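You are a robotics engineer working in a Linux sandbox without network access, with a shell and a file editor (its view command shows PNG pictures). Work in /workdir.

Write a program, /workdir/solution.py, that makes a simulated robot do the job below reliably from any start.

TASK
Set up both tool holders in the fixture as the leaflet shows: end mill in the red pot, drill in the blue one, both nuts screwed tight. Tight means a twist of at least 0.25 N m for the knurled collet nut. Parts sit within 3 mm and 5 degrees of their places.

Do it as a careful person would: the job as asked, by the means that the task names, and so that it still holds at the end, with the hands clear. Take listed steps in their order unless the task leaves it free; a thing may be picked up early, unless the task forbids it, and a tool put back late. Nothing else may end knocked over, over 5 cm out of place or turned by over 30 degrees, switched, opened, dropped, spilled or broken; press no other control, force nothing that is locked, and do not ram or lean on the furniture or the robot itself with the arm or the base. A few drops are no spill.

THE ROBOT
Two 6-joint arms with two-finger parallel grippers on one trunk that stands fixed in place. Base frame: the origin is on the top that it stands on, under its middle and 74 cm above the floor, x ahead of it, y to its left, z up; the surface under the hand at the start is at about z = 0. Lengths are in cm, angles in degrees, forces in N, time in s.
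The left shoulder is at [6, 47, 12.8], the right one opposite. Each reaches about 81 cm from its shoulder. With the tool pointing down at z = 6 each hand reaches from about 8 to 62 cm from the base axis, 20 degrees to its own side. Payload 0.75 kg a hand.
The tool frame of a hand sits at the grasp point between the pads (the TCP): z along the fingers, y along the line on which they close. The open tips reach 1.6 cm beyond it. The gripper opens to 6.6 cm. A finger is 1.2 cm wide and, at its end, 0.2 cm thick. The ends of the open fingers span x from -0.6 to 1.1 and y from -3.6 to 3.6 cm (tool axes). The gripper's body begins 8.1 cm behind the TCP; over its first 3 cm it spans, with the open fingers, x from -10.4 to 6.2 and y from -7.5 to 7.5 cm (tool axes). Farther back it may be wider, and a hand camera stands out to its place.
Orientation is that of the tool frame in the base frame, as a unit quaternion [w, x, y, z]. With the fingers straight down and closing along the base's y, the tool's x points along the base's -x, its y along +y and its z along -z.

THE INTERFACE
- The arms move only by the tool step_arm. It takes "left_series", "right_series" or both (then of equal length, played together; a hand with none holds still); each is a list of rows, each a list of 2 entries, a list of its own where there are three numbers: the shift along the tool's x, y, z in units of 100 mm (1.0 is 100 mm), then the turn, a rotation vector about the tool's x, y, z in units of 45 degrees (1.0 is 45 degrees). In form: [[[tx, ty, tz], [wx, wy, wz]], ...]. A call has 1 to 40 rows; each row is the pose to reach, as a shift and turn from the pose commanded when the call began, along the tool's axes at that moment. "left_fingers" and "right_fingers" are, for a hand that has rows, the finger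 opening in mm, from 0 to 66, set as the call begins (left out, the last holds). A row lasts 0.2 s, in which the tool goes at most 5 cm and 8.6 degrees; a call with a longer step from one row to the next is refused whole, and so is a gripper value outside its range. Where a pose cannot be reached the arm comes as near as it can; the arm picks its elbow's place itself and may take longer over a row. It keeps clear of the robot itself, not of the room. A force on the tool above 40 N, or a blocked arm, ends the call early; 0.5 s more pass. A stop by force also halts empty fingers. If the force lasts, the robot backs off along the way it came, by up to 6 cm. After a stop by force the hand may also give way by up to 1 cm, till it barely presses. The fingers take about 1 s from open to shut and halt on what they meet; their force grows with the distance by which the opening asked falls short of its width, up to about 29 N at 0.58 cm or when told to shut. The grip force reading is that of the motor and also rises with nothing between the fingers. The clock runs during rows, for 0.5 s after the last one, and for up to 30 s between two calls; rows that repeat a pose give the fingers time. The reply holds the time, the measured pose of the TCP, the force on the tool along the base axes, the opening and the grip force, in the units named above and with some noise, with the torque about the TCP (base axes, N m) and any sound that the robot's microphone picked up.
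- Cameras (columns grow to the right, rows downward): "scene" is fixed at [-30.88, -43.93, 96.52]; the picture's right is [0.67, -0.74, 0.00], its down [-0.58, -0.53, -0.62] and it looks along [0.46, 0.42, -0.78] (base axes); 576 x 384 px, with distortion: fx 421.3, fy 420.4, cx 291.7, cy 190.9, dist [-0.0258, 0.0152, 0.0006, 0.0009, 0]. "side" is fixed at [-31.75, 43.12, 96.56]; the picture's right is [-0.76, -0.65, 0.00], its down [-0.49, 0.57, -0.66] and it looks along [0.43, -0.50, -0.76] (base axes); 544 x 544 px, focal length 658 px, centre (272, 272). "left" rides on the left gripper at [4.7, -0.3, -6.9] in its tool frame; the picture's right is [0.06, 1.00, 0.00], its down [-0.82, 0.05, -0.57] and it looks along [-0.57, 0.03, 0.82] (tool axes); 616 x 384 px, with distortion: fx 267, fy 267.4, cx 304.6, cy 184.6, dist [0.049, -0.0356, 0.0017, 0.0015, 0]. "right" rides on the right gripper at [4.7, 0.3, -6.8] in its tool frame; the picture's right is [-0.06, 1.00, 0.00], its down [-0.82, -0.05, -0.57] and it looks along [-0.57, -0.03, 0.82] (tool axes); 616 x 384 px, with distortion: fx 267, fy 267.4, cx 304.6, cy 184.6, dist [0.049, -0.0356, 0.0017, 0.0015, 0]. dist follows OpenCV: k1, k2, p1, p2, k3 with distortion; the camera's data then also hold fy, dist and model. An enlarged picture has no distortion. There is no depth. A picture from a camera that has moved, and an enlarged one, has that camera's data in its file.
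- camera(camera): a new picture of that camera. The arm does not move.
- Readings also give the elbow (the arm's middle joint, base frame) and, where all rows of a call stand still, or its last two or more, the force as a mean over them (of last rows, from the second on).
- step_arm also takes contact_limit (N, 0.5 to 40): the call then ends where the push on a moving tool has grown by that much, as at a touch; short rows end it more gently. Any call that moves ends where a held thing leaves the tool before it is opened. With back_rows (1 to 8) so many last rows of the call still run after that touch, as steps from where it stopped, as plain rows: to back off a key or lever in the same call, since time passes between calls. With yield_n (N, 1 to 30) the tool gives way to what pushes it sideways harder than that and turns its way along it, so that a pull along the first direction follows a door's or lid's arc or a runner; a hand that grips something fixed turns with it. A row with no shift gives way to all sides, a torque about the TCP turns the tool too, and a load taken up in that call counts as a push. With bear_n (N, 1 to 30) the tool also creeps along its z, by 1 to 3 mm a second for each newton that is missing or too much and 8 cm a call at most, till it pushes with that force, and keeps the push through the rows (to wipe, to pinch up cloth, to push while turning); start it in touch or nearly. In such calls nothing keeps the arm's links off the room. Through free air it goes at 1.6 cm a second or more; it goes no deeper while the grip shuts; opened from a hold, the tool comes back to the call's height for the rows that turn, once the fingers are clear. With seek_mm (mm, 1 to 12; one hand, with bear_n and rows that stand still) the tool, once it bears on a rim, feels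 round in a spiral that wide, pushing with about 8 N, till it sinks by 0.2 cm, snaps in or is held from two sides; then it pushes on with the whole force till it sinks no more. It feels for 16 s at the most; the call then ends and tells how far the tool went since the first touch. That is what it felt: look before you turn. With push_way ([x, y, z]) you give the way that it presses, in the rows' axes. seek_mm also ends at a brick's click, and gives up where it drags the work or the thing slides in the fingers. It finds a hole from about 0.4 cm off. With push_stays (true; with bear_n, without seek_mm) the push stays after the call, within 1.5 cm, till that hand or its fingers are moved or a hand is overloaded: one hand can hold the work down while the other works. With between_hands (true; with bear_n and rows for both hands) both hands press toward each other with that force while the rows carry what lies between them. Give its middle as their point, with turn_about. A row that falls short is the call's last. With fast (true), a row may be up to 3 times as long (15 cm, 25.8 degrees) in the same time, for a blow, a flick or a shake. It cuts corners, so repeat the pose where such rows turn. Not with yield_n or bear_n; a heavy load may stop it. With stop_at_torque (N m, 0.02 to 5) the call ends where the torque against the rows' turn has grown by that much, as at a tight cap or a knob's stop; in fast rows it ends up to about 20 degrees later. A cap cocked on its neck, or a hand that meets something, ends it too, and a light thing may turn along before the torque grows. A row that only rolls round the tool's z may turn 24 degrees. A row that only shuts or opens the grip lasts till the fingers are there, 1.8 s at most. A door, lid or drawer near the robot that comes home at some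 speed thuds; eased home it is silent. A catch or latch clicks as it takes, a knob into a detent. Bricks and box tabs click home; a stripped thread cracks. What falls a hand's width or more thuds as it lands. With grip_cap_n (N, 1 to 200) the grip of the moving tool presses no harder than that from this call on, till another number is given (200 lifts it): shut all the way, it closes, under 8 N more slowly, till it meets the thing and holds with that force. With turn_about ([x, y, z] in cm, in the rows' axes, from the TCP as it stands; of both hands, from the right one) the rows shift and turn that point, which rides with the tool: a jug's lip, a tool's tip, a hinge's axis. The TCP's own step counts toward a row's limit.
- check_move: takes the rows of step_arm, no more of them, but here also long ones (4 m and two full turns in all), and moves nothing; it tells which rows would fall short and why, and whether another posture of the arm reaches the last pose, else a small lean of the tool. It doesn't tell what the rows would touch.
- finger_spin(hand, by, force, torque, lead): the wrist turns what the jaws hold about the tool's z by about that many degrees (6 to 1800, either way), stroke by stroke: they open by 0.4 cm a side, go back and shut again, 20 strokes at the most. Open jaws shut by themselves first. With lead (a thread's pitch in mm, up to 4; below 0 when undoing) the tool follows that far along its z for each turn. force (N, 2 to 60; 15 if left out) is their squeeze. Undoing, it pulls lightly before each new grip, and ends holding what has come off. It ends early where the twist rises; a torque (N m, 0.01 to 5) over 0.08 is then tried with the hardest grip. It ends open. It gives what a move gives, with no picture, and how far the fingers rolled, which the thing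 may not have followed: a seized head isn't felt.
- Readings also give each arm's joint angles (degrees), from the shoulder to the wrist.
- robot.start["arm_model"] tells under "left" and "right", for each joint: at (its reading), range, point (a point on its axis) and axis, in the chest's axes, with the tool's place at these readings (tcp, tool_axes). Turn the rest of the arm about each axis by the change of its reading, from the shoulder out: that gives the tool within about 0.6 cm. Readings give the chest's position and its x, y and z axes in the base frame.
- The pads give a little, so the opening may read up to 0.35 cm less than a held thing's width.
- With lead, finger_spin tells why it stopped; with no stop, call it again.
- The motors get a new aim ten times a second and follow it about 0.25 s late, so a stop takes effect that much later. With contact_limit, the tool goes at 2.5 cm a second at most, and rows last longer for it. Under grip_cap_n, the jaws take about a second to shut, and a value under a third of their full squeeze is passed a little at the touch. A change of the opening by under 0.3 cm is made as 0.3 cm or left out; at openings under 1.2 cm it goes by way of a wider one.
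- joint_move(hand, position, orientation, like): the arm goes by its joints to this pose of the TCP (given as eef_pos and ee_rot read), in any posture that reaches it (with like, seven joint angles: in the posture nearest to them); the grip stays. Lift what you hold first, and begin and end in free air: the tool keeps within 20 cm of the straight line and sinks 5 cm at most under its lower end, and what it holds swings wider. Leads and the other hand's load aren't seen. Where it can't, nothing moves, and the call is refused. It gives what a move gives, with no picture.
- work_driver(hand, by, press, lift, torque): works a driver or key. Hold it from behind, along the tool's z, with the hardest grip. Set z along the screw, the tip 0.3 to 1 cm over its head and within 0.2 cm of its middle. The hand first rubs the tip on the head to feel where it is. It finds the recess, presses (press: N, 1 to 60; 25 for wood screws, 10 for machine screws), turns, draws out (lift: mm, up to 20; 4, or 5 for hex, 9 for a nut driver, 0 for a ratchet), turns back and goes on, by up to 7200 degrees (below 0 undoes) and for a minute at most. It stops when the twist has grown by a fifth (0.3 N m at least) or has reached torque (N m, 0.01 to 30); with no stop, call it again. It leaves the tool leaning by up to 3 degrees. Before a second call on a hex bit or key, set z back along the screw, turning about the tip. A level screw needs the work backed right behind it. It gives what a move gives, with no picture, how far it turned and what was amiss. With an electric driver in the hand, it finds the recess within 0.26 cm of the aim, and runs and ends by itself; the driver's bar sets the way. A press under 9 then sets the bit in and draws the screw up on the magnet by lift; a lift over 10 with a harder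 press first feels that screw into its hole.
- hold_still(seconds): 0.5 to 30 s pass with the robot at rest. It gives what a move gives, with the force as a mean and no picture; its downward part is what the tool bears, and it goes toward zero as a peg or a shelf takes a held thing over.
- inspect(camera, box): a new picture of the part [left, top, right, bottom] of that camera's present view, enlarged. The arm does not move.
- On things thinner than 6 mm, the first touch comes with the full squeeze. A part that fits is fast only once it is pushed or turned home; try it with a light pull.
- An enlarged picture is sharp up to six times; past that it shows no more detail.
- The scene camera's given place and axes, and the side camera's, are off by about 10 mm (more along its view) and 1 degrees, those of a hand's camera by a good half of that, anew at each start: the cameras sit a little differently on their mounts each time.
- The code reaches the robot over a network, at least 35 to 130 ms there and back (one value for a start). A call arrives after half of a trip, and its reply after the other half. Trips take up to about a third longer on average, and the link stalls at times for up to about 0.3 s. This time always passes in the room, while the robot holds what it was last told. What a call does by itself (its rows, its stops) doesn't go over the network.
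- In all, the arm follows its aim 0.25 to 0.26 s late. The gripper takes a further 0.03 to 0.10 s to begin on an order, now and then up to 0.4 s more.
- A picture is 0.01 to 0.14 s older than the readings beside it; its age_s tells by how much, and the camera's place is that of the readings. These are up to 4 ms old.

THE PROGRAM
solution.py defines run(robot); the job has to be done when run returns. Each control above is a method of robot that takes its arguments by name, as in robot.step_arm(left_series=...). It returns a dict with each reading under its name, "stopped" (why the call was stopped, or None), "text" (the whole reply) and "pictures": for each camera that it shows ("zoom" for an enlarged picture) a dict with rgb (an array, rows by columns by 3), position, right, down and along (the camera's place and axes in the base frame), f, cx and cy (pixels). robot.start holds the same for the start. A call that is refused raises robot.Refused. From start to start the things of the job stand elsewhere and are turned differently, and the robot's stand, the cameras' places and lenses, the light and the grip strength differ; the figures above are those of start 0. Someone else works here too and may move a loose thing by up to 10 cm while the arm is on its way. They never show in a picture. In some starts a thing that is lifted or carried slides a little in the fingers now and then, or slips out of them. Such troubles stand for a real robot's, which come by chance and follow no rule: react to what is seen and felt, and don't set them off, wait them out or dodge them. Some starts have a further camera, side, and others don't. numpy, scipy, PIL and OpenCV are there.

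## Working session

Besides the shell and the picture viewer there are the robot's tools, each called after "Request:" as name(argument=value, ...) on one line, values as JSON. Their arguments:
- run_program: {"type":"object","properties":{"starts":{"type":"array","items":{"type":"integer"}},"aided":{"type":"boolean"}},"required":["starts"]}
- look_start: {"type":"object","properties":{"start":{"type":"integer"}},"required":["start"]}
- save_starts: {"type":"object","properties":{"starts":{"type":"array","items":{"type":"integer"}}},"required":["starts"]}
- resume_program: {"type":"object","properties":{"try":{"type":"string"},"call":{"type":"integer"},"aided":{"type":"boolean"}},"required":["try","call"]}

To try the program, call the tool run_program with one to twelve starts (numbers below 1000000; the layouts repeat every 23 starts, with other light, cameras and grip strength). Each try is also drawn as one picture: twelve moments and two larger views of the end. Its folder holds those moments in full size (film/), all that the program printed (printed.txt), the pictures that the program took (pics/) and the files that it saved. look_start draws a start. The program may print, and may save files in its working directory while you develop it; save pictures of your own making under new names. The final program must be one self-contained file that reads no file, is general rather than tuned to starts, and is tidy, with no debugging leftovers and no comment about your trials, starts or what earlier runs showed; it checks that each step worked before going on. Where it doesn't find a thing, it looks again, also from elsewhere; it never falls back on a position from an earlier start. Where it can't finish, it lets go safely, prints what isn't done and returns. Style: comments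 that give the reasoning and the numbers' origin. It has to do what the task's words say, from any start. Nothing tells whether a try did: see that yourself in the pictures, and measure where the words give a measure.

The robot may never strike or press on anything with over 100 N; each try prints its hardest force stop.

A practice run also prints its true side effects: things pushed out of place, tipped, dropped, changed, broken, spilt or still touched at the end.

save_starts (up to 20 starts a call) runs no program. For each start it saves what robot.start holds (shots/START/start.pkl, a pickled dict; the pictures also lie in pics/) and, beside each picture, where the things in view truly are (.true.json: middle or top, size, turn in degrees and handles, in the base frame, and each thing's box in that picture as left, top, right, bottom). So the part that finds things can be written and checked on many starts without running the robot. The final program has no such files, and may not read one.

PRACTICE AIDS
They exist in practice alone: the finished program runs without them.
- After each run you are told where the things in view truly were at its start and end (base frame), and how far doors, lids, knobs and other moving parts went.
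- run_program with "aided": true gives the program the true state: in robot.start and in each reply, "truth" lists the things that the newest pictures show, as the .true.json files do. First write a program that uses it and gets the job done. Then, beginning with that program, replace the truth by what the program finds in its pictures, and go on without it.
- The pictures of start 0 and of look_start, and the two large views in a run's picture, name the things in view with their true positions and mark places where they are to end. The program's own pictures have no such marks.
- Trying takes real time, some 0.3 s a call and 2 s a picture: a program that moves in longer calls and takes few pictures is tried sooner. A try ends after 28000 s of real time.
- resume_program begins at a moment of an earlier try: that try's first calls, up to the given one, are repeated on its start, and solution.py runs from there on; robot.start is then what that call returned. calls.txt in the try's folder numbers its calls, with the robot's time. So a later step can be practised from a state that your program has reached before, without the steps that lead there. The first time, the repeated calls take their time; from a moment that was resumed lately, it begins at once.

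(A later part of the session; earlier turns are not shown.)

```bash
cd /workdir; ls; wc -l src/*
```

```text
build.py
dev
exp
log.txt
mont.py
pics
runs
shots
solution.py
src
start0
v
    18 src/00_head.py
    70 src/10_geom.py
   221 src/20_solids.py
   122 src/25_shapes.py
   277 src/30_vision.py
   368 src/40_arm.py
   397 src/50_bench.py
   312 src/60_hands.py
   201 src/70_job.py
  1986 total
```

```bash
cd /workdir; cat src/00_head.py src/10_geom.py src/20_solids.py
```

```text
"""Set up two tool holders in the tightening fixture, in the order of the leaflet.

Lengths are in cm and angles in radians unless a name or comment says otherwise. A pose is a
4x4 matrix. The world frame is the robot's base frame, with the table top at z = 0.
"""
from collections import namedtuple
from contextlib import suppress
from functools import cached_property, lru_cache
from itertools import product

import cv2
import numpy as np
from scipy.spatial import ConvexHull
from scipy.spatial.transform import Rotation

DEG = np.pi / 180
X, Y, Z = np.eye(3)
RNG = np.random.default_rng(0)
# ---------------------------------------------------------------------------------------------
# Poses. All of these take stacks of arguments as well as single ones.
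# ---------------------------------------------------------------------------------------------

def unit(v):
    return v / (np.linalg.norm(v, axis=-1, keepdims=True) + 1e-12)


def pose(shift=(0, 0, 0), turn=(0, 0, 0)):
    """The pose with this origin and this rotation vector."""
    shift, turn = np.broadcast_arrays(np.asarray(shift, float), np.asarray(turn, float))
    T = np.zeros(shift.shape[:-1] + (4, 4))
    R = Rotation.from_rotvec(turn.reshape(-1, 3).copy()).as_matrix()
    T[..., :3, :3] = R.reshape(shift.shape + (3,))
    T[..., :3, 3] = shift
    T[..., 3, 3] = 1
    return T


def spin(axis, angle):
    return pose(turn=np.multiply.outer(angle, axis))


def twist(x):
    """The pose for six numbers: a shift and a rotation vector."""
    return pose(x[..., :3], x[..., 3:])


def untwist(T):
    turn = Rotation.from_matrix(T[..., :3, :3].reshape(-1, 3, 3)).as_rotvec()
    return np.concatenate([T[..., :3, 3], turn.reshape(T.shape[:-2] + (3,))], -1)


def inverse(T):
    out = T.copy()
    out[..., :3, :3] = np.swapaxes(T[..., :3, :3], -1, -2)
    out[..., :3, 3:] = -out[..., :3, :3] @ T[..., :3, 3:]
    return out


def rotate(T, vectors):
    return np.asarray(vectors, float) @ np.swapaxes(T[..., :3, :3], -1, -2)


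def place(T, points):
    """Points, given in the frame T, in the frame that T is given in."""
    points = np.asarray(points, float)
    return rotate(T, points) + (T[..., None, :3, 3] if points.ndim > 1 else T[..., :3, 3])


def aligning(a, b):
    """The smallest turn that takes direction a to direction b."""
    axis = np.cross(a, b)
    return pose(turn=unit(axis) * np.arctan2(np.linalg.norm(axis), a @ b))


def angle_between(a, b):
    return np.arccos(np.clip((unit(a) * unit(b)).sum(-1), -1, 1))


def heading(v):
    return np.arctan2(v[..., 1], v[..., 0])


def wrap(angle, period=2 * np.pi):
    return (angle + period / 2) % period - period / 2


def grid(*axes):
    return np.stack(np.meshgrid(*axes, indexing='ij'), -1).reshape(-1, len(axes))
# ---------------------------------------------------------------------------------------------
# Solids. One description serves to predict pictures, to fit edges and to keep clear.
# ---------------------------------------------------------------------------------------------

# How each surface looks next to the table top, which cancels a camera's gain and colour cast:
# mean and spread of log(red/green), log(blue/green) and log brightness, less the table's.
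PAINTS = {
    'table': ((0.00, 0.00, -0.05), (0.04, 0.03, 0.28)),
    'steel': ((0.24, 0.09, 0.30), (0.05, 0.04, 0.45)),
    'mirror': ((0.22, 0.05, -0.05), (0.10, 0.07, 0.35)),  # upright steel, showing what is below
    'black': ((0.24, 0.11, -0.75), (0.06, 0.05, 0.38)),
    'cream': ((0.31, -0.05, 0.35), (0.03, 0.03, 0.35)),
    'red': ((1.05, -0.02, -0.55), (0.35, 0.08, 0.38)),
    'blue': ((-0.20, 0.55, -0.50), (0.26, 0.20, 0.35)),
    'gold': ((0.42, -0.72, -0.45), (0.10, 0.30, 0.55)),
    'violet': ((0.30, 0.20, -0.60), (0.06, 0.07, 0.42)),
    # The last three may show any colour in places: the leaflet has pictures of the parts on it.
    'paper': ((0.27, 0.06, 0.40), (0.03, 0.03, 0.35)),
    'bore': ((0.26, 0.07, -0.50), (0.06, 0.10, 0.60)),
    'other': ((0.22, 0.08, -0.20), (0.15, 0.15, 0.80)),
}
PAINT = {name: i for i, name in enumerate(PAINTS)}


def line_points(a, b, step):
    """Rows of point and direction along a straight edge."""
    count = int(np.clip(np.linalg.norm(b - a) / step, 1, 30))
    along = (np.arange(count)[:, None] + 0.5) / count
    return np.c_[a + along * (b - a), np.tile(unit(b - a), (count, 1))]


class Hull:
    """The convex hull of some corners."""
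    cone = (0, 0, 1e3, 0)

    def __init__(self, paint, corners):
        self.paint = paint
        self.corners = np.array(corners, float)
        self.planes = np.unique(ConvexHull(self.corners).equations.round(6), axis=0)

    def creases(self, step):
        on = np.abs(self.corners @ self.planes[:, :3].T + self.planes[:, 3]) < 1e-3
        return [line_points(self.corners[i], self.corners[j], step)
                for i in range(len(on)) for j in range(i) if (on[i] & on[j]).sum() > 1]

    def limbs(self, eye, step):
        return []


def block(paint, xs, ys, zs):
    return Hull(paint, grid(xs, ys, zs))


class Drum:
    """An upright cone or cylinder from (z, radius) low to high, perhaps cut off by a plane."""

    def __init__(self, paint, low, high, x=0.0, y=0.0, cut=None, rims=(True, True)):
        self.paint, self.ends, self.rims = paint, (low, high), rims
        slope = (high[1] - low[1]) / (high[0] - low[0])
        self.cone = (x, y, low[1] - slope * low[0], slope)
        self.planes = np.array([(0, 0, -1, low[0]), (0, 0, 1, -high[0])] + ([cut] if cut else []))
        self.corners = np.vstack([grid((x - r, x + r), (y - r, y + r), (z,)) for z, r in self.ends])

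    def rim(self, end, angles):
        z, r = self.ends[end]
        c, s = np.cos(angles), np.sin(angles)
        return np.c_[self.cone[0] + r * c, self.cone[1] + r * s, 0 * c + z, -s, c, 0 * c]

    def uncut(self, rows):
        return rows[(rows[:, :3] @ self.planes[:, :3].T + self.planes[:, 3] < 1e-6).all(1)]

    def creases(self, step):
        counts = [max(int(2 * np.pi * r / step), 8) for z, r in self.ends]
        rows = [self.uncut(self.rim(end, np.arange(n) * 2 * np.pi / n))
                for end, n in enumerate(counts) if self.rims[end]]
        if len(self.planes) > 2 and rows:
            cut = self.planes[2]
            angles = heading(cut) + np.arccos(-cut[3] / self.ends[0][1]) * np.array([1, -1])
            (a, b), (c, d) = self.rim(0, angles)[:, :3], self.rim(1, angles)[:, :3]
            rows += [line_points(*ends, step / 2) for ends in ((a, b), (c, d), (a, c), (b, d))]
        return rows

    def limbs(self, eye, step):
        """The two lines where rays from the eye graze the mantle."""
        x, y, radius, slope = self.cone
        off = eye - (x, y, 0)
        cosine = (radius + slope * eye[2]) / (np.hypot(off[0], off[1]) + 1e-9)
        if abs(cosine) >= 1 or self.ends[1][0] - self.ends[0][0] < step / 2:
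            return []
        angles = heading(off) + np.arccos(cosine) * np.array([1, -1])
        return [self.uncut(line_points(a[:3], b[:3], step))
                for a, b in zip(self.rim(0, angles), self.rim(1, angles))]


def lathe(paint, profile, **more):
    """Drums along a profile of (z, radius) corners."""
    return [Drum(paint, a, b, rims=(i == 0 or profile[i - 1][0] == a[0], True), **more)
            for i, (a, b) in enumerate(zip(profile, profile[1:])) if b[0] > a[0]]


def mouth(paint, z, radius, **more):
    """The opening of a bore, which for the eye is a disc on the face."""
    return Drum(paint, (z - 0.004, radius), (z + 0.004, radius), rims=(False, True), **more)


def sphere_points(count):
    i = np.arange(count) + 0.5
    z, angle = 1 - 2 * i / count, i * np.pi * (3 - 5 ** 0.5)
    return np.c_[np.sqrt(1 - z * z) * np.cos(angle), np.sqrt(1 - z * z) * np.sin(angle), z]


BEARINGS = sphere_points(160)  # 16 degrees apart: a solid looks much the same within that.


class Solid:
    """A union of convex pieces; step is the spacing of the points along its edges."""

    def __init__(self, pieces, step=0.5):
        self.pieces, self.step = pieces, step
        sides = max(len(p.planes) for p in pieces)
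        planes = np.array([np.resize(p.planes, (sides, 4)) for p in pieces])
        self.normals = planes[..., :3].transpose(1, 2, 0)
        self.offsets = planes[..., 3].T[:, None]
        self.cones = np.array([p.cone for p in pieces], float).T
        self.paints = np.array([PAINT[p.paint] for p in pieces])
        corners = np.vstack([p.corners for p in pieces])
        self.low, self.high = corners.min(0), corners.max(0)
        self.middle = (self.low + self.high) / 2
        self.radius = np.linalg.norm(self.high - self.middle)

    def gap(self, points):
        """Distance from the surface, below 0 inside; it errs on the small side off corners."""
        gaps = np.linalg.norm(points - np.clip(points, self.low, self.high), axis=-1)
        near = gaps < 4
        P = points[near]
        x, y, radius, slope = self.cones
        mantle = np.hypot(P[:, :1] - x, P[:, 1:2] - y) - radius - slope * P[:, 2:]
        faces = (P @ self.normals + self.offsets).max(0)
        exact = np.maximum(faces, mantle / np.hypot(1, slope)).min(1)
        gaps[near] = np.where(gaps[near] > 0, np.maximum(exact, gaps[near]), exact)
        return gaps

    def cast(self, eye, rays, shrink=0.0):
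        """Distance to the first hit along each unit ray (inf for none), and the paint there."""
        depth, paint = np.full(len(rays), np.inf), np.zeros(len(rays), int)
        off = self.middle - eye
        near = off @ off - np.maximum(rays @ off, 0) ** 2 < self.radius ** 2
        D = rays[near]
        rate = D @ self.normals + 1e-12
        t = -((eye @ self.normals)[:, None] + self.offsets + shrink) / rate
        enter = np.where(rate < 0, t, -np.inf).max(0)
        leave = np.where(rate > 0, t, np.inf).min(0)
        x, y, radius, slope = self.cones
        x, y, radius = eye[0] - x, eye[1] - y, radius + slope * eye[2] - shrink
        widen = slope * D[:, 2:]
        a = D[:, :1] ** 2 + D[:, 1:2] ** 2 - widen ** 2 + 1e-12
        b = x * D[:, :1] + y * D[:, 1:2] - radius * widen
        square = b * b - a * (x * x + y * y - radius ** 2)
        root = np.sqrt(np.maximum(square, 0))
        enter = np.maximum(enter, np.where((a > 0) | (widen > 0), (-b - root) / a, -np.inf))
        leave = np.minimum(leave, np.where((a > 0) | (widen < 0), (-b + root) / a, np.inf))
        enter[(enter >= leave) | (leave < 0)] = np.inf
        depth[near], paint[near] = enter.min(1), self.paints[enter.argmin(1)]
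        return depth, paint

    @cached_property
    def creases(self):
        return np.vstack([rows for p in self.pieces for rows in p.creases(self.step)])

    def hides(self, eye, points):
        reach = np.linalg.norm(points - eye, axis=1)
        return self.cast(eye, unit(points - eye), shrink=0.012)[0] < reach

    def outline(self, eye):
        """Rows of point and direction on the edges that are seen from the eye."""
        limbs = [rows for p in self.pieces for rows in p.limbs(eye, self.step)]
        rows = np.vstack([self.creases] + limbs)
        return rows[~self.hides(eye, rows[:, :3])]

    @cached_property
    def glimpses(self):
        """From each bearing: 64 surface points, their paints, 64 edge rows and the area shown."""
        out = []
        for bearing in BEARINGS:
            eye = self.middle + bearing * max(20, 3 * self.radius)
            side = unit(np.cross(bearing, Z if abs(bearing[2]) < 0.99 else X))
            axes = np.array([side, np.cross(bearing, side)])
            spread = (grid(*zip(self.low, self.high)) - self.middle) @ axes.T
            size = spread.max(0) * 1.1
            rays = unit(self.middle + (grid(*[np.linspace(-1, 1, 24)] * 2) * size) @ axes - eye)
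            depth, paint = self.cast(eye, rays)
            hit = np.flatnonzero(depth < np.inf)
            pick = np.resize(RNG.permutation(hit), 64)
            edges = self.outline(eye)
            out.append((eye + rays[pick] * depth[pick, None], paint[pick],
                        edges[np.resize(RNG.permutation(len(edges)), 64)],
                        size.prod() * len(hit)))
        points, paints, edges, area = map(np.array, zip(*out))
        return points, paints, edges, area / area.mean()


class Thing:
    """A solid at a pose in the world. berth is the extra room that the arms must leave it."""

    def __init__(self, solid, T=np.eye(4), berth=0.0):
        self.solid, self.T, self.berth = solid, T, berth

    @property
    def middle(self):
        return place(self.T, self.solid.middle)

    def gap(self, points):
        return self.solid.gap(place(inverse(self.T), points))

    def cast(self, eye, rays):
        back = inverse(self.T)
        return self.solid.cast(place(back, eye), rotate(back, rays))

    def hides(self, eye, points):
        back = inverse(self.T)
        return self.solid.hides(place(back, eye), place(back, points))
```

```bash
cd /workdir; cat src/25_shapes.py src/30_vision.py
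```

```text
# ---------------------------------------------------------------------------------------------
# The things of the job. Sizes were measured by fitting these solids to close-up pictures.
# A turned part has its z along its axis, with z = 0 at the end that goes down.
# ---------------------------------------------------------------------------------------------

POT_X = {'red': -4.5, 'blue': 4.5}


def make_fixture():
    """A plate with a label, and two pots, each with a coloured band and two keys along x."""
    pieces = [block('black', (-9.98, 9.98), (-5.5, 5.5), (0.34, 1.47)),
              block('paper', (-3.23, 3.23), (-5.07, -3.73), (1.466, 1.474))]
    for colour, x in POT_X.items():
        pieces += [Drum('mirror', (1.47, 3.1), (5.45, 3.1), x),
                   Drum(colour, (5.45, 3.1), (8.25, 3.1), x, rims=(False, True)),
                   Drum('steel', (8.25, 3.1), (8.95, 3.1), x, rims=(False, True)),
                   mouth('bore', 8.95, 1.6, x=x)]
        pieces += [block('black', (x + s * 1.8, x + s * 2.85), (-0.71, 0.71), (8.95, 9.9))
                   for s in (1, -1)]
    return Solid(pieces, 0.6)


def make_holder():
    """Pull stud, 7:24 taper, grooved flange with two slots along x, and threaded nose."""
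    pieces = lathe('black', [(0, 0.22), (0.33, 0.55), (0.55, 0.55), (0.75, 0.35), (1.86, 0.35),
                             (1.86, 0.74), (2.4, 0.74)])
    pieces += [Drum('steel', (2.4, 0.88), (7.23, 1.6)),
               Drum('black', (7.23, 1.6), (9.21, 1.6), rims=(False, False))]
    for cut in ((0, 1, 0, 0.8), (0, -1, 0, 0.8)):
        pieces += [Drum('black', (7.23, 2.3), (8.0, 2.3), cut=cut),
                   Drum('black', (8.0, 1.95), (8.71, 1.95), cut=cut, rims=(False, False)),
                   Drum('black', (8.71, 2.3), (9.21, 2.3), cut=cut)]
    pieces += lathe('steel', [(9.21, 1.6), (11.45, 1.6), (12.9, 1.58)])
    return Solid(pieces + [mouth('bore', 12.9, 1.28)], 0.3)


def make_collet(colour, hole):
    """An 8 degree cone, a coloured band and a chamfered face."""
    return Solid([Drum('mirror', (0, 0.95), (2.24, 1.26), rims=(True, False)),
                  Drum(colour, (2.24, 1.265), (3.16, 1.265)),
                  Drum('steel', (3.16, 1.26), (3.4, 1.0), rims=(False, True)),
                  mouth('bore', 3.4, hole + 0.12), mouth('bore', 0, hole)], 0.15)


def make_cutter(paint, radius, length):
    """A plain shank and coated flutes, whose notched end has no clean rim."""
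    return Solid([Drum('mirror', (0, radius), (4.3, radius)),
                  Drum(paint, (4.3, radius), (length, radius), rims=(False, False))], 0.06)


def make_nut():
    return Solid(lathe('black', [(0, 2.06), (1.93, 2.06), (2.4, 1.8)])
                 + [mouth('bore', 2.4, 0.956), mouth('bore', 0, 1.6)], 0.2)


def make_stand():
    pieces = [block('cream', (-4.52, 4.52), (-8.54, 8.54), (0.2, 1.17))]
    for y in (4.22, -4.22):
        pieces += [Drum('cream', (1.17, 2.3), (8.62, 2.3), y=y), mouth('bore', 8.62, 1.64, y=y)]
    return Solid(pieces, 0.6)


def make_board():
    return Solid([block('cream', (-6.76, 6.76), (-9.51, 9.51), (0.3, 2.05))], 0.6)


def make_leaflet():
    """A card that faces -y and leans on a prop."""
    def sheet(*ends):
        return Hull('paper', [(x, y + d, z) for x in (-21.1, 21.1) for y, z in ends for d in (0, 0.2)])

    return Solid([sheet((-9.3, 0), (5.4, 26.6)), sheet((10.8, 0), (0.5, 17.4))], 1.5)


FIXTURE, HOLDER, NUT = make_fixture(), make_holder(), make_nut()
STAND, BOARD, LEAFLET = make_stand(), make_board(), make_leaflet()
COLLETS = {'red': make_collet('red', 0.6), 'blue': make_collet('blue', 0.4)}
CUTTERS = {'red': make_cutter('violet', 0.6, 8.3), 'blue': make_cutter('gold', 0.4, 8.2)}

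# Where the board holds each kind of part. Its two ends look alike, so both are listed.
BOARD_PLACES = {'collet': grid((-3.5, 3.5), (-6.2, 6.2), (0.8,)), 'nut': grid((-3.5, 3.5), (0,), (2.08,)),
                'cutter': grid((-3.5, 3.5), (-6.8, 6.8), (0.8,))}

TABLE = Thing(Solid([block('table', (-22, 58), (-65, 58), (-5, 0))]))
# What is fixed round the robot, as seen by the fixed cameras and rounded outward: the two walls
# and the lamp on the left one, the mast between the arms, and the arms' own feet. The robot
# refuses to come within about a centimetre of its own parts.
ROOM = [Thing(Solid([block('other', (-60, 70), (56.5, 70), (0, 100))])),
        Thing(Solid([block('other', (56.5, 70), (-100, 70), (0, 100))])),
        Thing(Solid([block('other', (-14, 0), (50, 58), (40, 100))])),
        Thing(Solid([block('other', (-20, -1), (-9, 9), (58, 78))])),
        Thing(Solid([Drum('other', (0, 4.7), (5, 4.7)), Drum('other', (5, 4.2), (11, 3.2))]), berth=0.4),
        Thing(Solid([Hull('other', np.vstack([grid((-3.2, 1.8), (-2.3, 2.3), (9,)),
                                              grid((-19, -13), (-3, 3), (57,))]))]), berth=0.9)]
ROOM += [Thing(solid, pose((6, y, 0)), berth) for y in (47, -47) for solid, berth in (
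    (Solid([Drum('other', (0, 10.3), (1, 10.3)), block('other', (-21, -6), (-5.5, 5.5), (0, 5.5))]), 0.0),
    (Solid([Drum('other', (1, 6.5), (10, 6.5))]), 1.0))]


def finger_corners(back):
    """Cross-section of the +y finger, that far behind its tip, for a shut gripper."""
    return grid((-0.1 - 0.364 * back, 0.9 + 0.196 * back), (0.101 * back, 0.169 + 0.445 * back), (1.6 - back,))


def make_fingers(opening):
    corners = np.vstack([finger_corners(0), finger_corners(8)]) + (0, opening / 2, 0)
    flare = grid((-1, 2.3), (0.6, 5.5), (-3.6, -6)) + (0, opening / 2, 0)
    return Solid([Hull('black', c * (1, s, 1)) for s in (1, -1) for c in (corners, flare)])


class FingerEdges:
    """The finger edges that the hand's camera sees sharply, for finding where the camera sits."""
    middle = np.zeros(3)

    def __init__(self, opening):
        tip = finger_corners(0)
        lines = [(tip[0], tip[2]), (tip[0], finger_corners(5)[0]), (tip[3], finger_corners(2.5)[3])]
        self.rows = np.vstack([line_points(*((np.array(ends) + (0, opening / 2, 0)) * (1, s, 1)), 0.15)
                               for ends in lines for s in (1, -1)])

    def outline(self, eye):
        return self.rows
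# ---------------------------------------------------------------------------------------------
# Seeing: colours say roughly where a solid is, edges say exactly where.
# ---------------------------------------------------------------------------------------------

def colour_features(rgb):
    """log(red/green), log(blue/green) and log brightness, at half size to calm the grain."""
    log = np.log(cv2.pyrDown(rgb.astype(np.float32)) + 4)
    return np.dstack([log[..., 0] - log[..., 1], log[..., 2] - log[..., 1], log.mean(-1)])


def table_colour(features, otherwise):
    """Features of the green table top, if a twentieth of the picture shows it."""
    green = (features[..., 0] < -0.14) & (features[..., 1] < 0.1) & (features[..., 2] > 3.6)
    return np.median(features[green], 0) if green.mean() > 0.05 else otherwise


class View:
    """A picture from a hand's camera, made free of distortion."""

    def __init__(self, picture, arm):
        self.arm, self.q, self.opening, self.load = arm, arm.q, arm.opening, arm.load
        self.f, self.centre = picture['f'], np.array([picture['cx'], picture['cy']])
        self.rgb = np.ascontiguousarray(picture['rgb'])
        if picture.get('dist') is not None:
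            lens, ideal = [np.array([[self.f, 0, self.centre[0]], [0, fy, self.centre[1]], [0, 0, 1]])
                           for fy in (picture['fy'], self.f)]
            self.rgb = cv2.undistort(self.rgb, lens, np.array(picture['dist'], float), None, ideal)
        self.smooth = cv2.GaussianBlur(self.rgb.astype(np.float32), (0, 0), 0.8)
        self.size = np.array(self.rgb.shape[1::-1])
        # An edge has to stand well clear of this camera's grain (grey levels per pixel).
        slope = np.linalg.norm(self.smooth[:, 2:] - self.smooth[:, :-2], axis=2) / 2
        self.faint = max(2.0, 3 * np.median(slope))
        self.place()

    def place(self):
        """Take the camera's pose from the arm's present calibration."""
        self.tool = self.arm.tool_at(self.q, self.load)
        self.T = self.tool @ self.arm.mount
        self.eye = self.T[:3, 3]

    def project(self, points):
        """Pixels of points given in the camera's frame."""
        return self.f * points[..., :2] / np.maximum(points[..., 2:], 1e-3) + self.centre

    def cells(self, points):
        """Row and column of points in the half-size maps, and which lie in the picture."""
        uv = self.project(points)
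        inside = ((uv > 3) & (uv < self.size - 4)).all(-1)
        cell = (np.where(inside[..., None], uv, 0) / 2 + 0.5).astype(int)
        return cell[..., 1], cell[..., 0], inside

    @cached_property
    def rays(self):
        vu = grid(np.arange(0, self.size[1], 2), np.arange(0, self.size[0], 2))
        return unit(np.c_[(vu[:, ::-1] - self.centre) / self.f, np.ones(len(vu))])

    def as_map(self, values):
        return values.reshape((self.size[::-1] + 1) // 2)

    @cached_property
    def cover(self):
        """Distance to the hand's own fingers in each cell, their outline widened by 4 px."""
        mount = self.arm.mount
        depth = make_fingers(self.opening).cast(mount[:3, 3], rotate(mount, self.rays))[0]
        return cv2.erode(self.as_map(np.minimum(depth, 1e3)).astype(np.float32), np.ones((5, 5)))

    def shows(self, points):
        """Which points (camera frame) are in the picture and not behind a finger."""
        row, column, inside = self.cells(points)
        return inside & (np.linalg.norm(points, axis=-1) < self.cover[row, column])

    @cached_property
    def likeness(self):
        """Log likelihood of each paint in each cell; a twentieth of the cells may be anything."""
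        features = colour_features(self.rgb)
        features -= table_colour(features, self.arm.table_colour)
        maps = np.array([np.exp(-0.5 * (((features - mean) / spread) ** 2).sum(-1)) / np.prod(spread)
                         for mean, spread in PAINTS.values()])
        return np.log(maps + 0.05 * maps[PAINT['other']] + 0.05).astype(np.float32)

    def expect(self, known):
        """Work out how much better each paint explains each cell than the known things do."""
        rays = rotate(self.T, self.rays)
        depth, paint = np.full(len(rays), 1e3), np.full(len(rays), PAINT['other'])
        for thing in known:
            hit, colour = thing.cast(self.eye, rays)
            paint = np.where(hit < depth, colour, paint)
            depth = np.minimum(hit, depth)
        paint = np.where(self.cover < self.as_map(depth), PAINT['black'], self.as_map(paint))
        # A cell is explained by what is expected within one cell of it, or, 3 less well, by
        # anything at all.
        anything = self.likeness.max(0)
        explained = anything - 3
        for index in np.unique(paint):
            near = cv2.dilate((paint == index).astype(np.uint8), np.ones((3, 3))) > 0
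            like = self.likeness[index] if index < PAINT['paper'] else anything - 0.7
            explained = np.where(near, np.maximum(explained, like), explained)
        self.evidence = np.clip(self.likeness - explained, -3, 3) / 3
        self.depth = np.minimum(self.as_map(depth) + 0.2, self.cover)

    @cached_property
    def edge_distance(self):
        """For 8 edge directions, the distance in px from each cell to the nearest such edge."""
        gx, gy = (cv2.Sobel(self.smooth, cv2.CV_32F, *order) / 8 for order in ((1, 0), (0, 1)))
        channel = (gx * gx + gy * gy).argmax(-1)[..., None]
        gx, gy = (np.take_along_axis(g, channel, -1)[..., 0] for g in (gx, gy))
        edge = cv2.Canny((gx * 40).astype(np.int16), (gy * 40).astype(np.int16),
                         25 * self.faint, 50 * self.faint, L2gradient=True) > 0
        sector = np.arctan2(gx, -gy) / np.pi * 8
        masks = [~(edge & (np.abs(wrap(sector - k, 8)) < 0.85)) for k in range(8)]
        return np.array([cv2.distanceTransform(mask.astype(np.uint8), cv2.DIST_L2, 3)
                         for mask in masks]).clip(0, 30).astype(np.float16)

    def glimpse(self, solid, local):
        """For poses in the camera's frame: the colour evidence at the solid's 64 points, which
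        of these show, their paints, its 64 edge rows, and the area that it turns to the camera."""
        bearing = ((inverse(local)[:, :3, 3] - solid.middle) @ BEARINGS.T).argmax(1)
        points, paints, edges, area = (part[bearing] for part in solid.glimpses)
        points = place(local, points)
        row, column, seen = self.cells(points)
        seen &= np.linalg.norm(points, axis=-1) < self.depth[row, column]
        return self.evidence[paints, row, column] * seen, seen, paints, edges, area

    def rate(self, solid, poses, reach=None):
        """How well the solid fits here at each pose, from -1 to 1: by colour, and by edges
        within reach px if that is given. What is hidden or out of the picture counts 0."""
        local = inverse(self.T) @ poses
        evidence, _, _, edges, area = self.glimpse(solid, local)
        score = evidence.mean(1) * area
        if reach is None:
            return score
        points = place(local, edges[..., :3])
        row, column, seen = self.cells(points)
        seen &= np.linalg.norm(points, axis=-1) < self.depth[row, column] + 0.2
        uv = self.project(points)
        along = self.project(points + 0.01 * rotate(local, edges[..., 3:])) - uv
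        sector = np.round(heading(along) / np.pi * 8).astype(int) % 8
        uv = np.where(seen[..., None], uv + 0.5, 0).astype(int)
        near = 1 - np.minimum(self.edge_distance[sector, uv[..., 1], uv[..., 0]] / reach, 1)
        return (score + 2 * ((near - 0.25) * seen).mean(1)) / 2

    def edge_offsets(self, uv, normals, reach):
        """Distance along each normal to the likeliest edge within reach px, nan for none."""
        steps = np.arange(-reach - 1, reach + 1.01, 0.5)
        lines = uv[:, None] + normals[:, None] * steps[:, None]
        aside = normals[:, None, ::-1] * (1.5, -1.5)
        profile = sum(cv2.remap(self.smooth, (lines + k * aside).astype(np.float32), None,
                                cv2.INTER_LINEAR, borderMode=cv2.BORDER_REPLICATE)
                      for k in (-1, 0, 1)) / 3
        slope = np.linalg.norm(profile[:, 2:] - profile[:, :-2], axis=2)
        before, here, after = slope[:, :-2], slope[:, 1:-1], slope[:, 2:]
        peak = (here >= before) & (here > after) & (here > self.faint)
        merit = peak * np.minimum(here, 20) * np.exp(-0.5 * (steps[2:-2] / (0.6 * reach)) ** 2)
        best = np.arange(len(uv)), merit.argmax(1)
        bend = np.minimum(before + after - 2 * here, -1e-6)[best]
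        offset = steps[2:-2][best[1]] + 0.25 * (before - after)[best] / bend
        return np.where(merit[best] > 0, offset, np.nan)

    def edge_errors(self, solid, T, others, reach):
        """For the solid's visible edge points: px to the picture's edges, and how these change
        with a twist of the solid about its middle, along the world's axes."""
        rows = solid.outline(place(inverse(T), self.eye))
        world = place(T, rows[:, :3])
        local = place(inverse(self.T), world)
        seen = self.shows(local) if others is not None else self.cells(local)[2]
        for thing in others or ():
            seen[seen] = ~thing.hides(self.eye, world[seen])
        if not seen.any():
            return np.zeros(0), np.zeros((0, 6))
        world, local = world[seen], local[seen]
        uv = self.project(local)
        along = unit(self.project(local + 0.01 * rotate(inverse(self.T) @ T, rows[seen, 3:])) - uv)
        normals = along[:, ::-1] * (1, -1)
        slope = np.c_[normals, -(normals * local[:, :2]).sum(1) / local[:, 2]] * self.f / local[:, 2:]
        slope = rotate(self.T, slope)
        lever = world - place(T, solid.middle)
        return self.edge_offsets(uv, normals, reach), np.c_[slope, np.cross(lever, slope)]


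def nudged(solid, T, x):
    """The pose T after the twists x about the solid's middle, along the world's axes."""
    middle = pose(place(T, solid.middle))
    return middle @ twist(x) @ inverse(middle) @ T


def rate(solid, poses, views, reach=None):
    return sum(view.rate(solid, poses, reach) for view in views)


def agreement(solid, T, views, mark):
    """The mean evidence for the paint mark (or for all) where the solid at T would show it.
    Near views count for far more, as small patches blur into their surroundings from afar."""
    evidence, seen, paints = np.array(
        [view.glimpse(solid, inverse(view.T) @ T[None])[:3] for view in views]).swapaxes(0, 1)
    distances = np.linalg.norm([view.eye - place(T, solid.middle) for view in views], axis=1)
    marked = seen * (30 / np.maximum(distances, 15)[:, None, None]) ** 4
    if mark is not None:
        marked *= paints == PAINT[mark]
    return (evidence * marked).sum() / (marked.sum() + 1)


def freedom(solid, T, frame, sizes):
    """A spread for the solid at T, from the sizes of its twists about another frame's axes."""
    axes = frame[:3, :3]
    lever = place(T, solid.middle) - frame[:3, 3]
    return np.block([[axes, np.cross(axes.T, lever).T], [np.zeros((3, 3)), axes]]) * sizes


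def polish(solid, poses, views, spread):
    """The best pose near the given ones, by random trials that close in on it round by round."""
    for reach, scale, keep in ((10, 1, 12), (7, 0.5, 8), (5, 0.25, 5), (4, 0.12, 3), (3, 0.06, 1)):
        parents = poses[RNG.integers(len(poses), size=400)]
        steps = RNG.normal(size=(400, 6)) @ spread.T * scale
        poses = np.concatenate([poses, nudged(solid, parents, steps)])
        scores = rate(solid, poses, views, reach)
        poses = poses[np.argsort(-scores)[:keep]]
    return poses[0], scores.max()


class Fit:
    """A solid's pose fitted to edges. The columns of spread are twists that it may be off by.

    support is the share of its visible edge points that lie within a pixel of a picture's edge,
    count their number, and weight the inverse covariance of the twist that the edges give."""

    def __init__(self, solid, guess, views, others, spread, reaches=(5, 4, 3, 2, 2)):
        prior = np.linalg.inv(spread @ spread.T)
        self.T, moved = guess, np.zeros(6)
        for reach in reaches:
            errors, slopes = map(np.concatenate, zip(
                *[view.edge_errors(solid, self.T, others, reach) for view in views]))
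            found = np.isfinite(errors)
            errors, slopes, step = errors[found], slopes[found], np.zeros(6)
            for _ in range(4):
                # Cauchy weights, as some matches are wrong. Neighbours err alike, so one point
                # is trusted to 1 px only, though it is found to about a quarter of that.
                trust = 1 / (1 + ((errors - slopes @ step) / (0.25 * reach)) ** 2)
                self.weight = slopes.T @ (trust[:, None] * slopes)
                step = np.linalg.solve(self.weight + prior, slopes.T @ (trust * errors) - prior @ moved)
            self.T, moved = nudged(solid, self.T, step), moved + step
        self.count = len(found)
        self.support = (np.abs(errors - slopes @ step) < 1).sum() / max(self.count, 1)


def resting(solid, heights, tilts=(0,), yaws=1):
    """Poses with the solid's middle over the origin at these heights, leaning by these degrees."""
    height, tilt, yaw = grid(heights, tilts, np.arange(yaws) * 2 * np.pi / yaws).T
    return pose(np.outer(height, Z)) @ spin(Z, yaw) @ spin(Y, tilt * DEG) @ pose(-solid.middle)


def search(solid, rests, spots, views, spread, count=3):
    """The best few poses for a solid, trying each rest at each spot (x, y).

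    Spots where the pictures show nothing new in the solid's colours are passed over."""
    paints = np.unique(solid.paints[solid.paints != PAINT['other']])
    heights = place(rests, solid.middle)[:, 2].round(1)
    novelty = [cv2.blur(view.evidence[paints].max(0), (3, 3)) for view in views]
    poses = []
    for height in np.unique(heights):
        points, hope = np.c_[spots, np.full(len(spots), height)], 0
        for view, novel in zip(views, novelty):
            local = place(inverse(view.T), points)
            row, column, seen = view.cells(local)
            seen &= np.linalg.norm(local, axis=1) < view.depth[row, column] + solid.radius / 3
            hope = hope + novel[row, column] * seen
        best = np.argsort(-hope)[:min((hope > 0).sum(), 4000 // (heights == height).sum())]
        poses.append((pose(points[best] * (1, 1, 0))[:, None] @ rests[heights == height]).reshape(-1, 4, 4))
    poses = np.concatenate(poses)
    if not len(poses):
        return []
    scores, middles, found = rate(solid, poses, views), place(poses, solid.middle), []
    while len(found) < count and len(poses):
        near = np.linalg.norm(middles - middles[scores.argmax()], axis=1) < 0.4 * solid.radius
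        T, score = polish(solid, poses[near][np.argsort(-scores[near])[:8]], views, spread)
        found.append((score, T))
        poses, scores, middles = poses[~near], scores[~near], middles[~near]
    return [T for _, T in sorted(found, key=lambda item: -item[0])]
```

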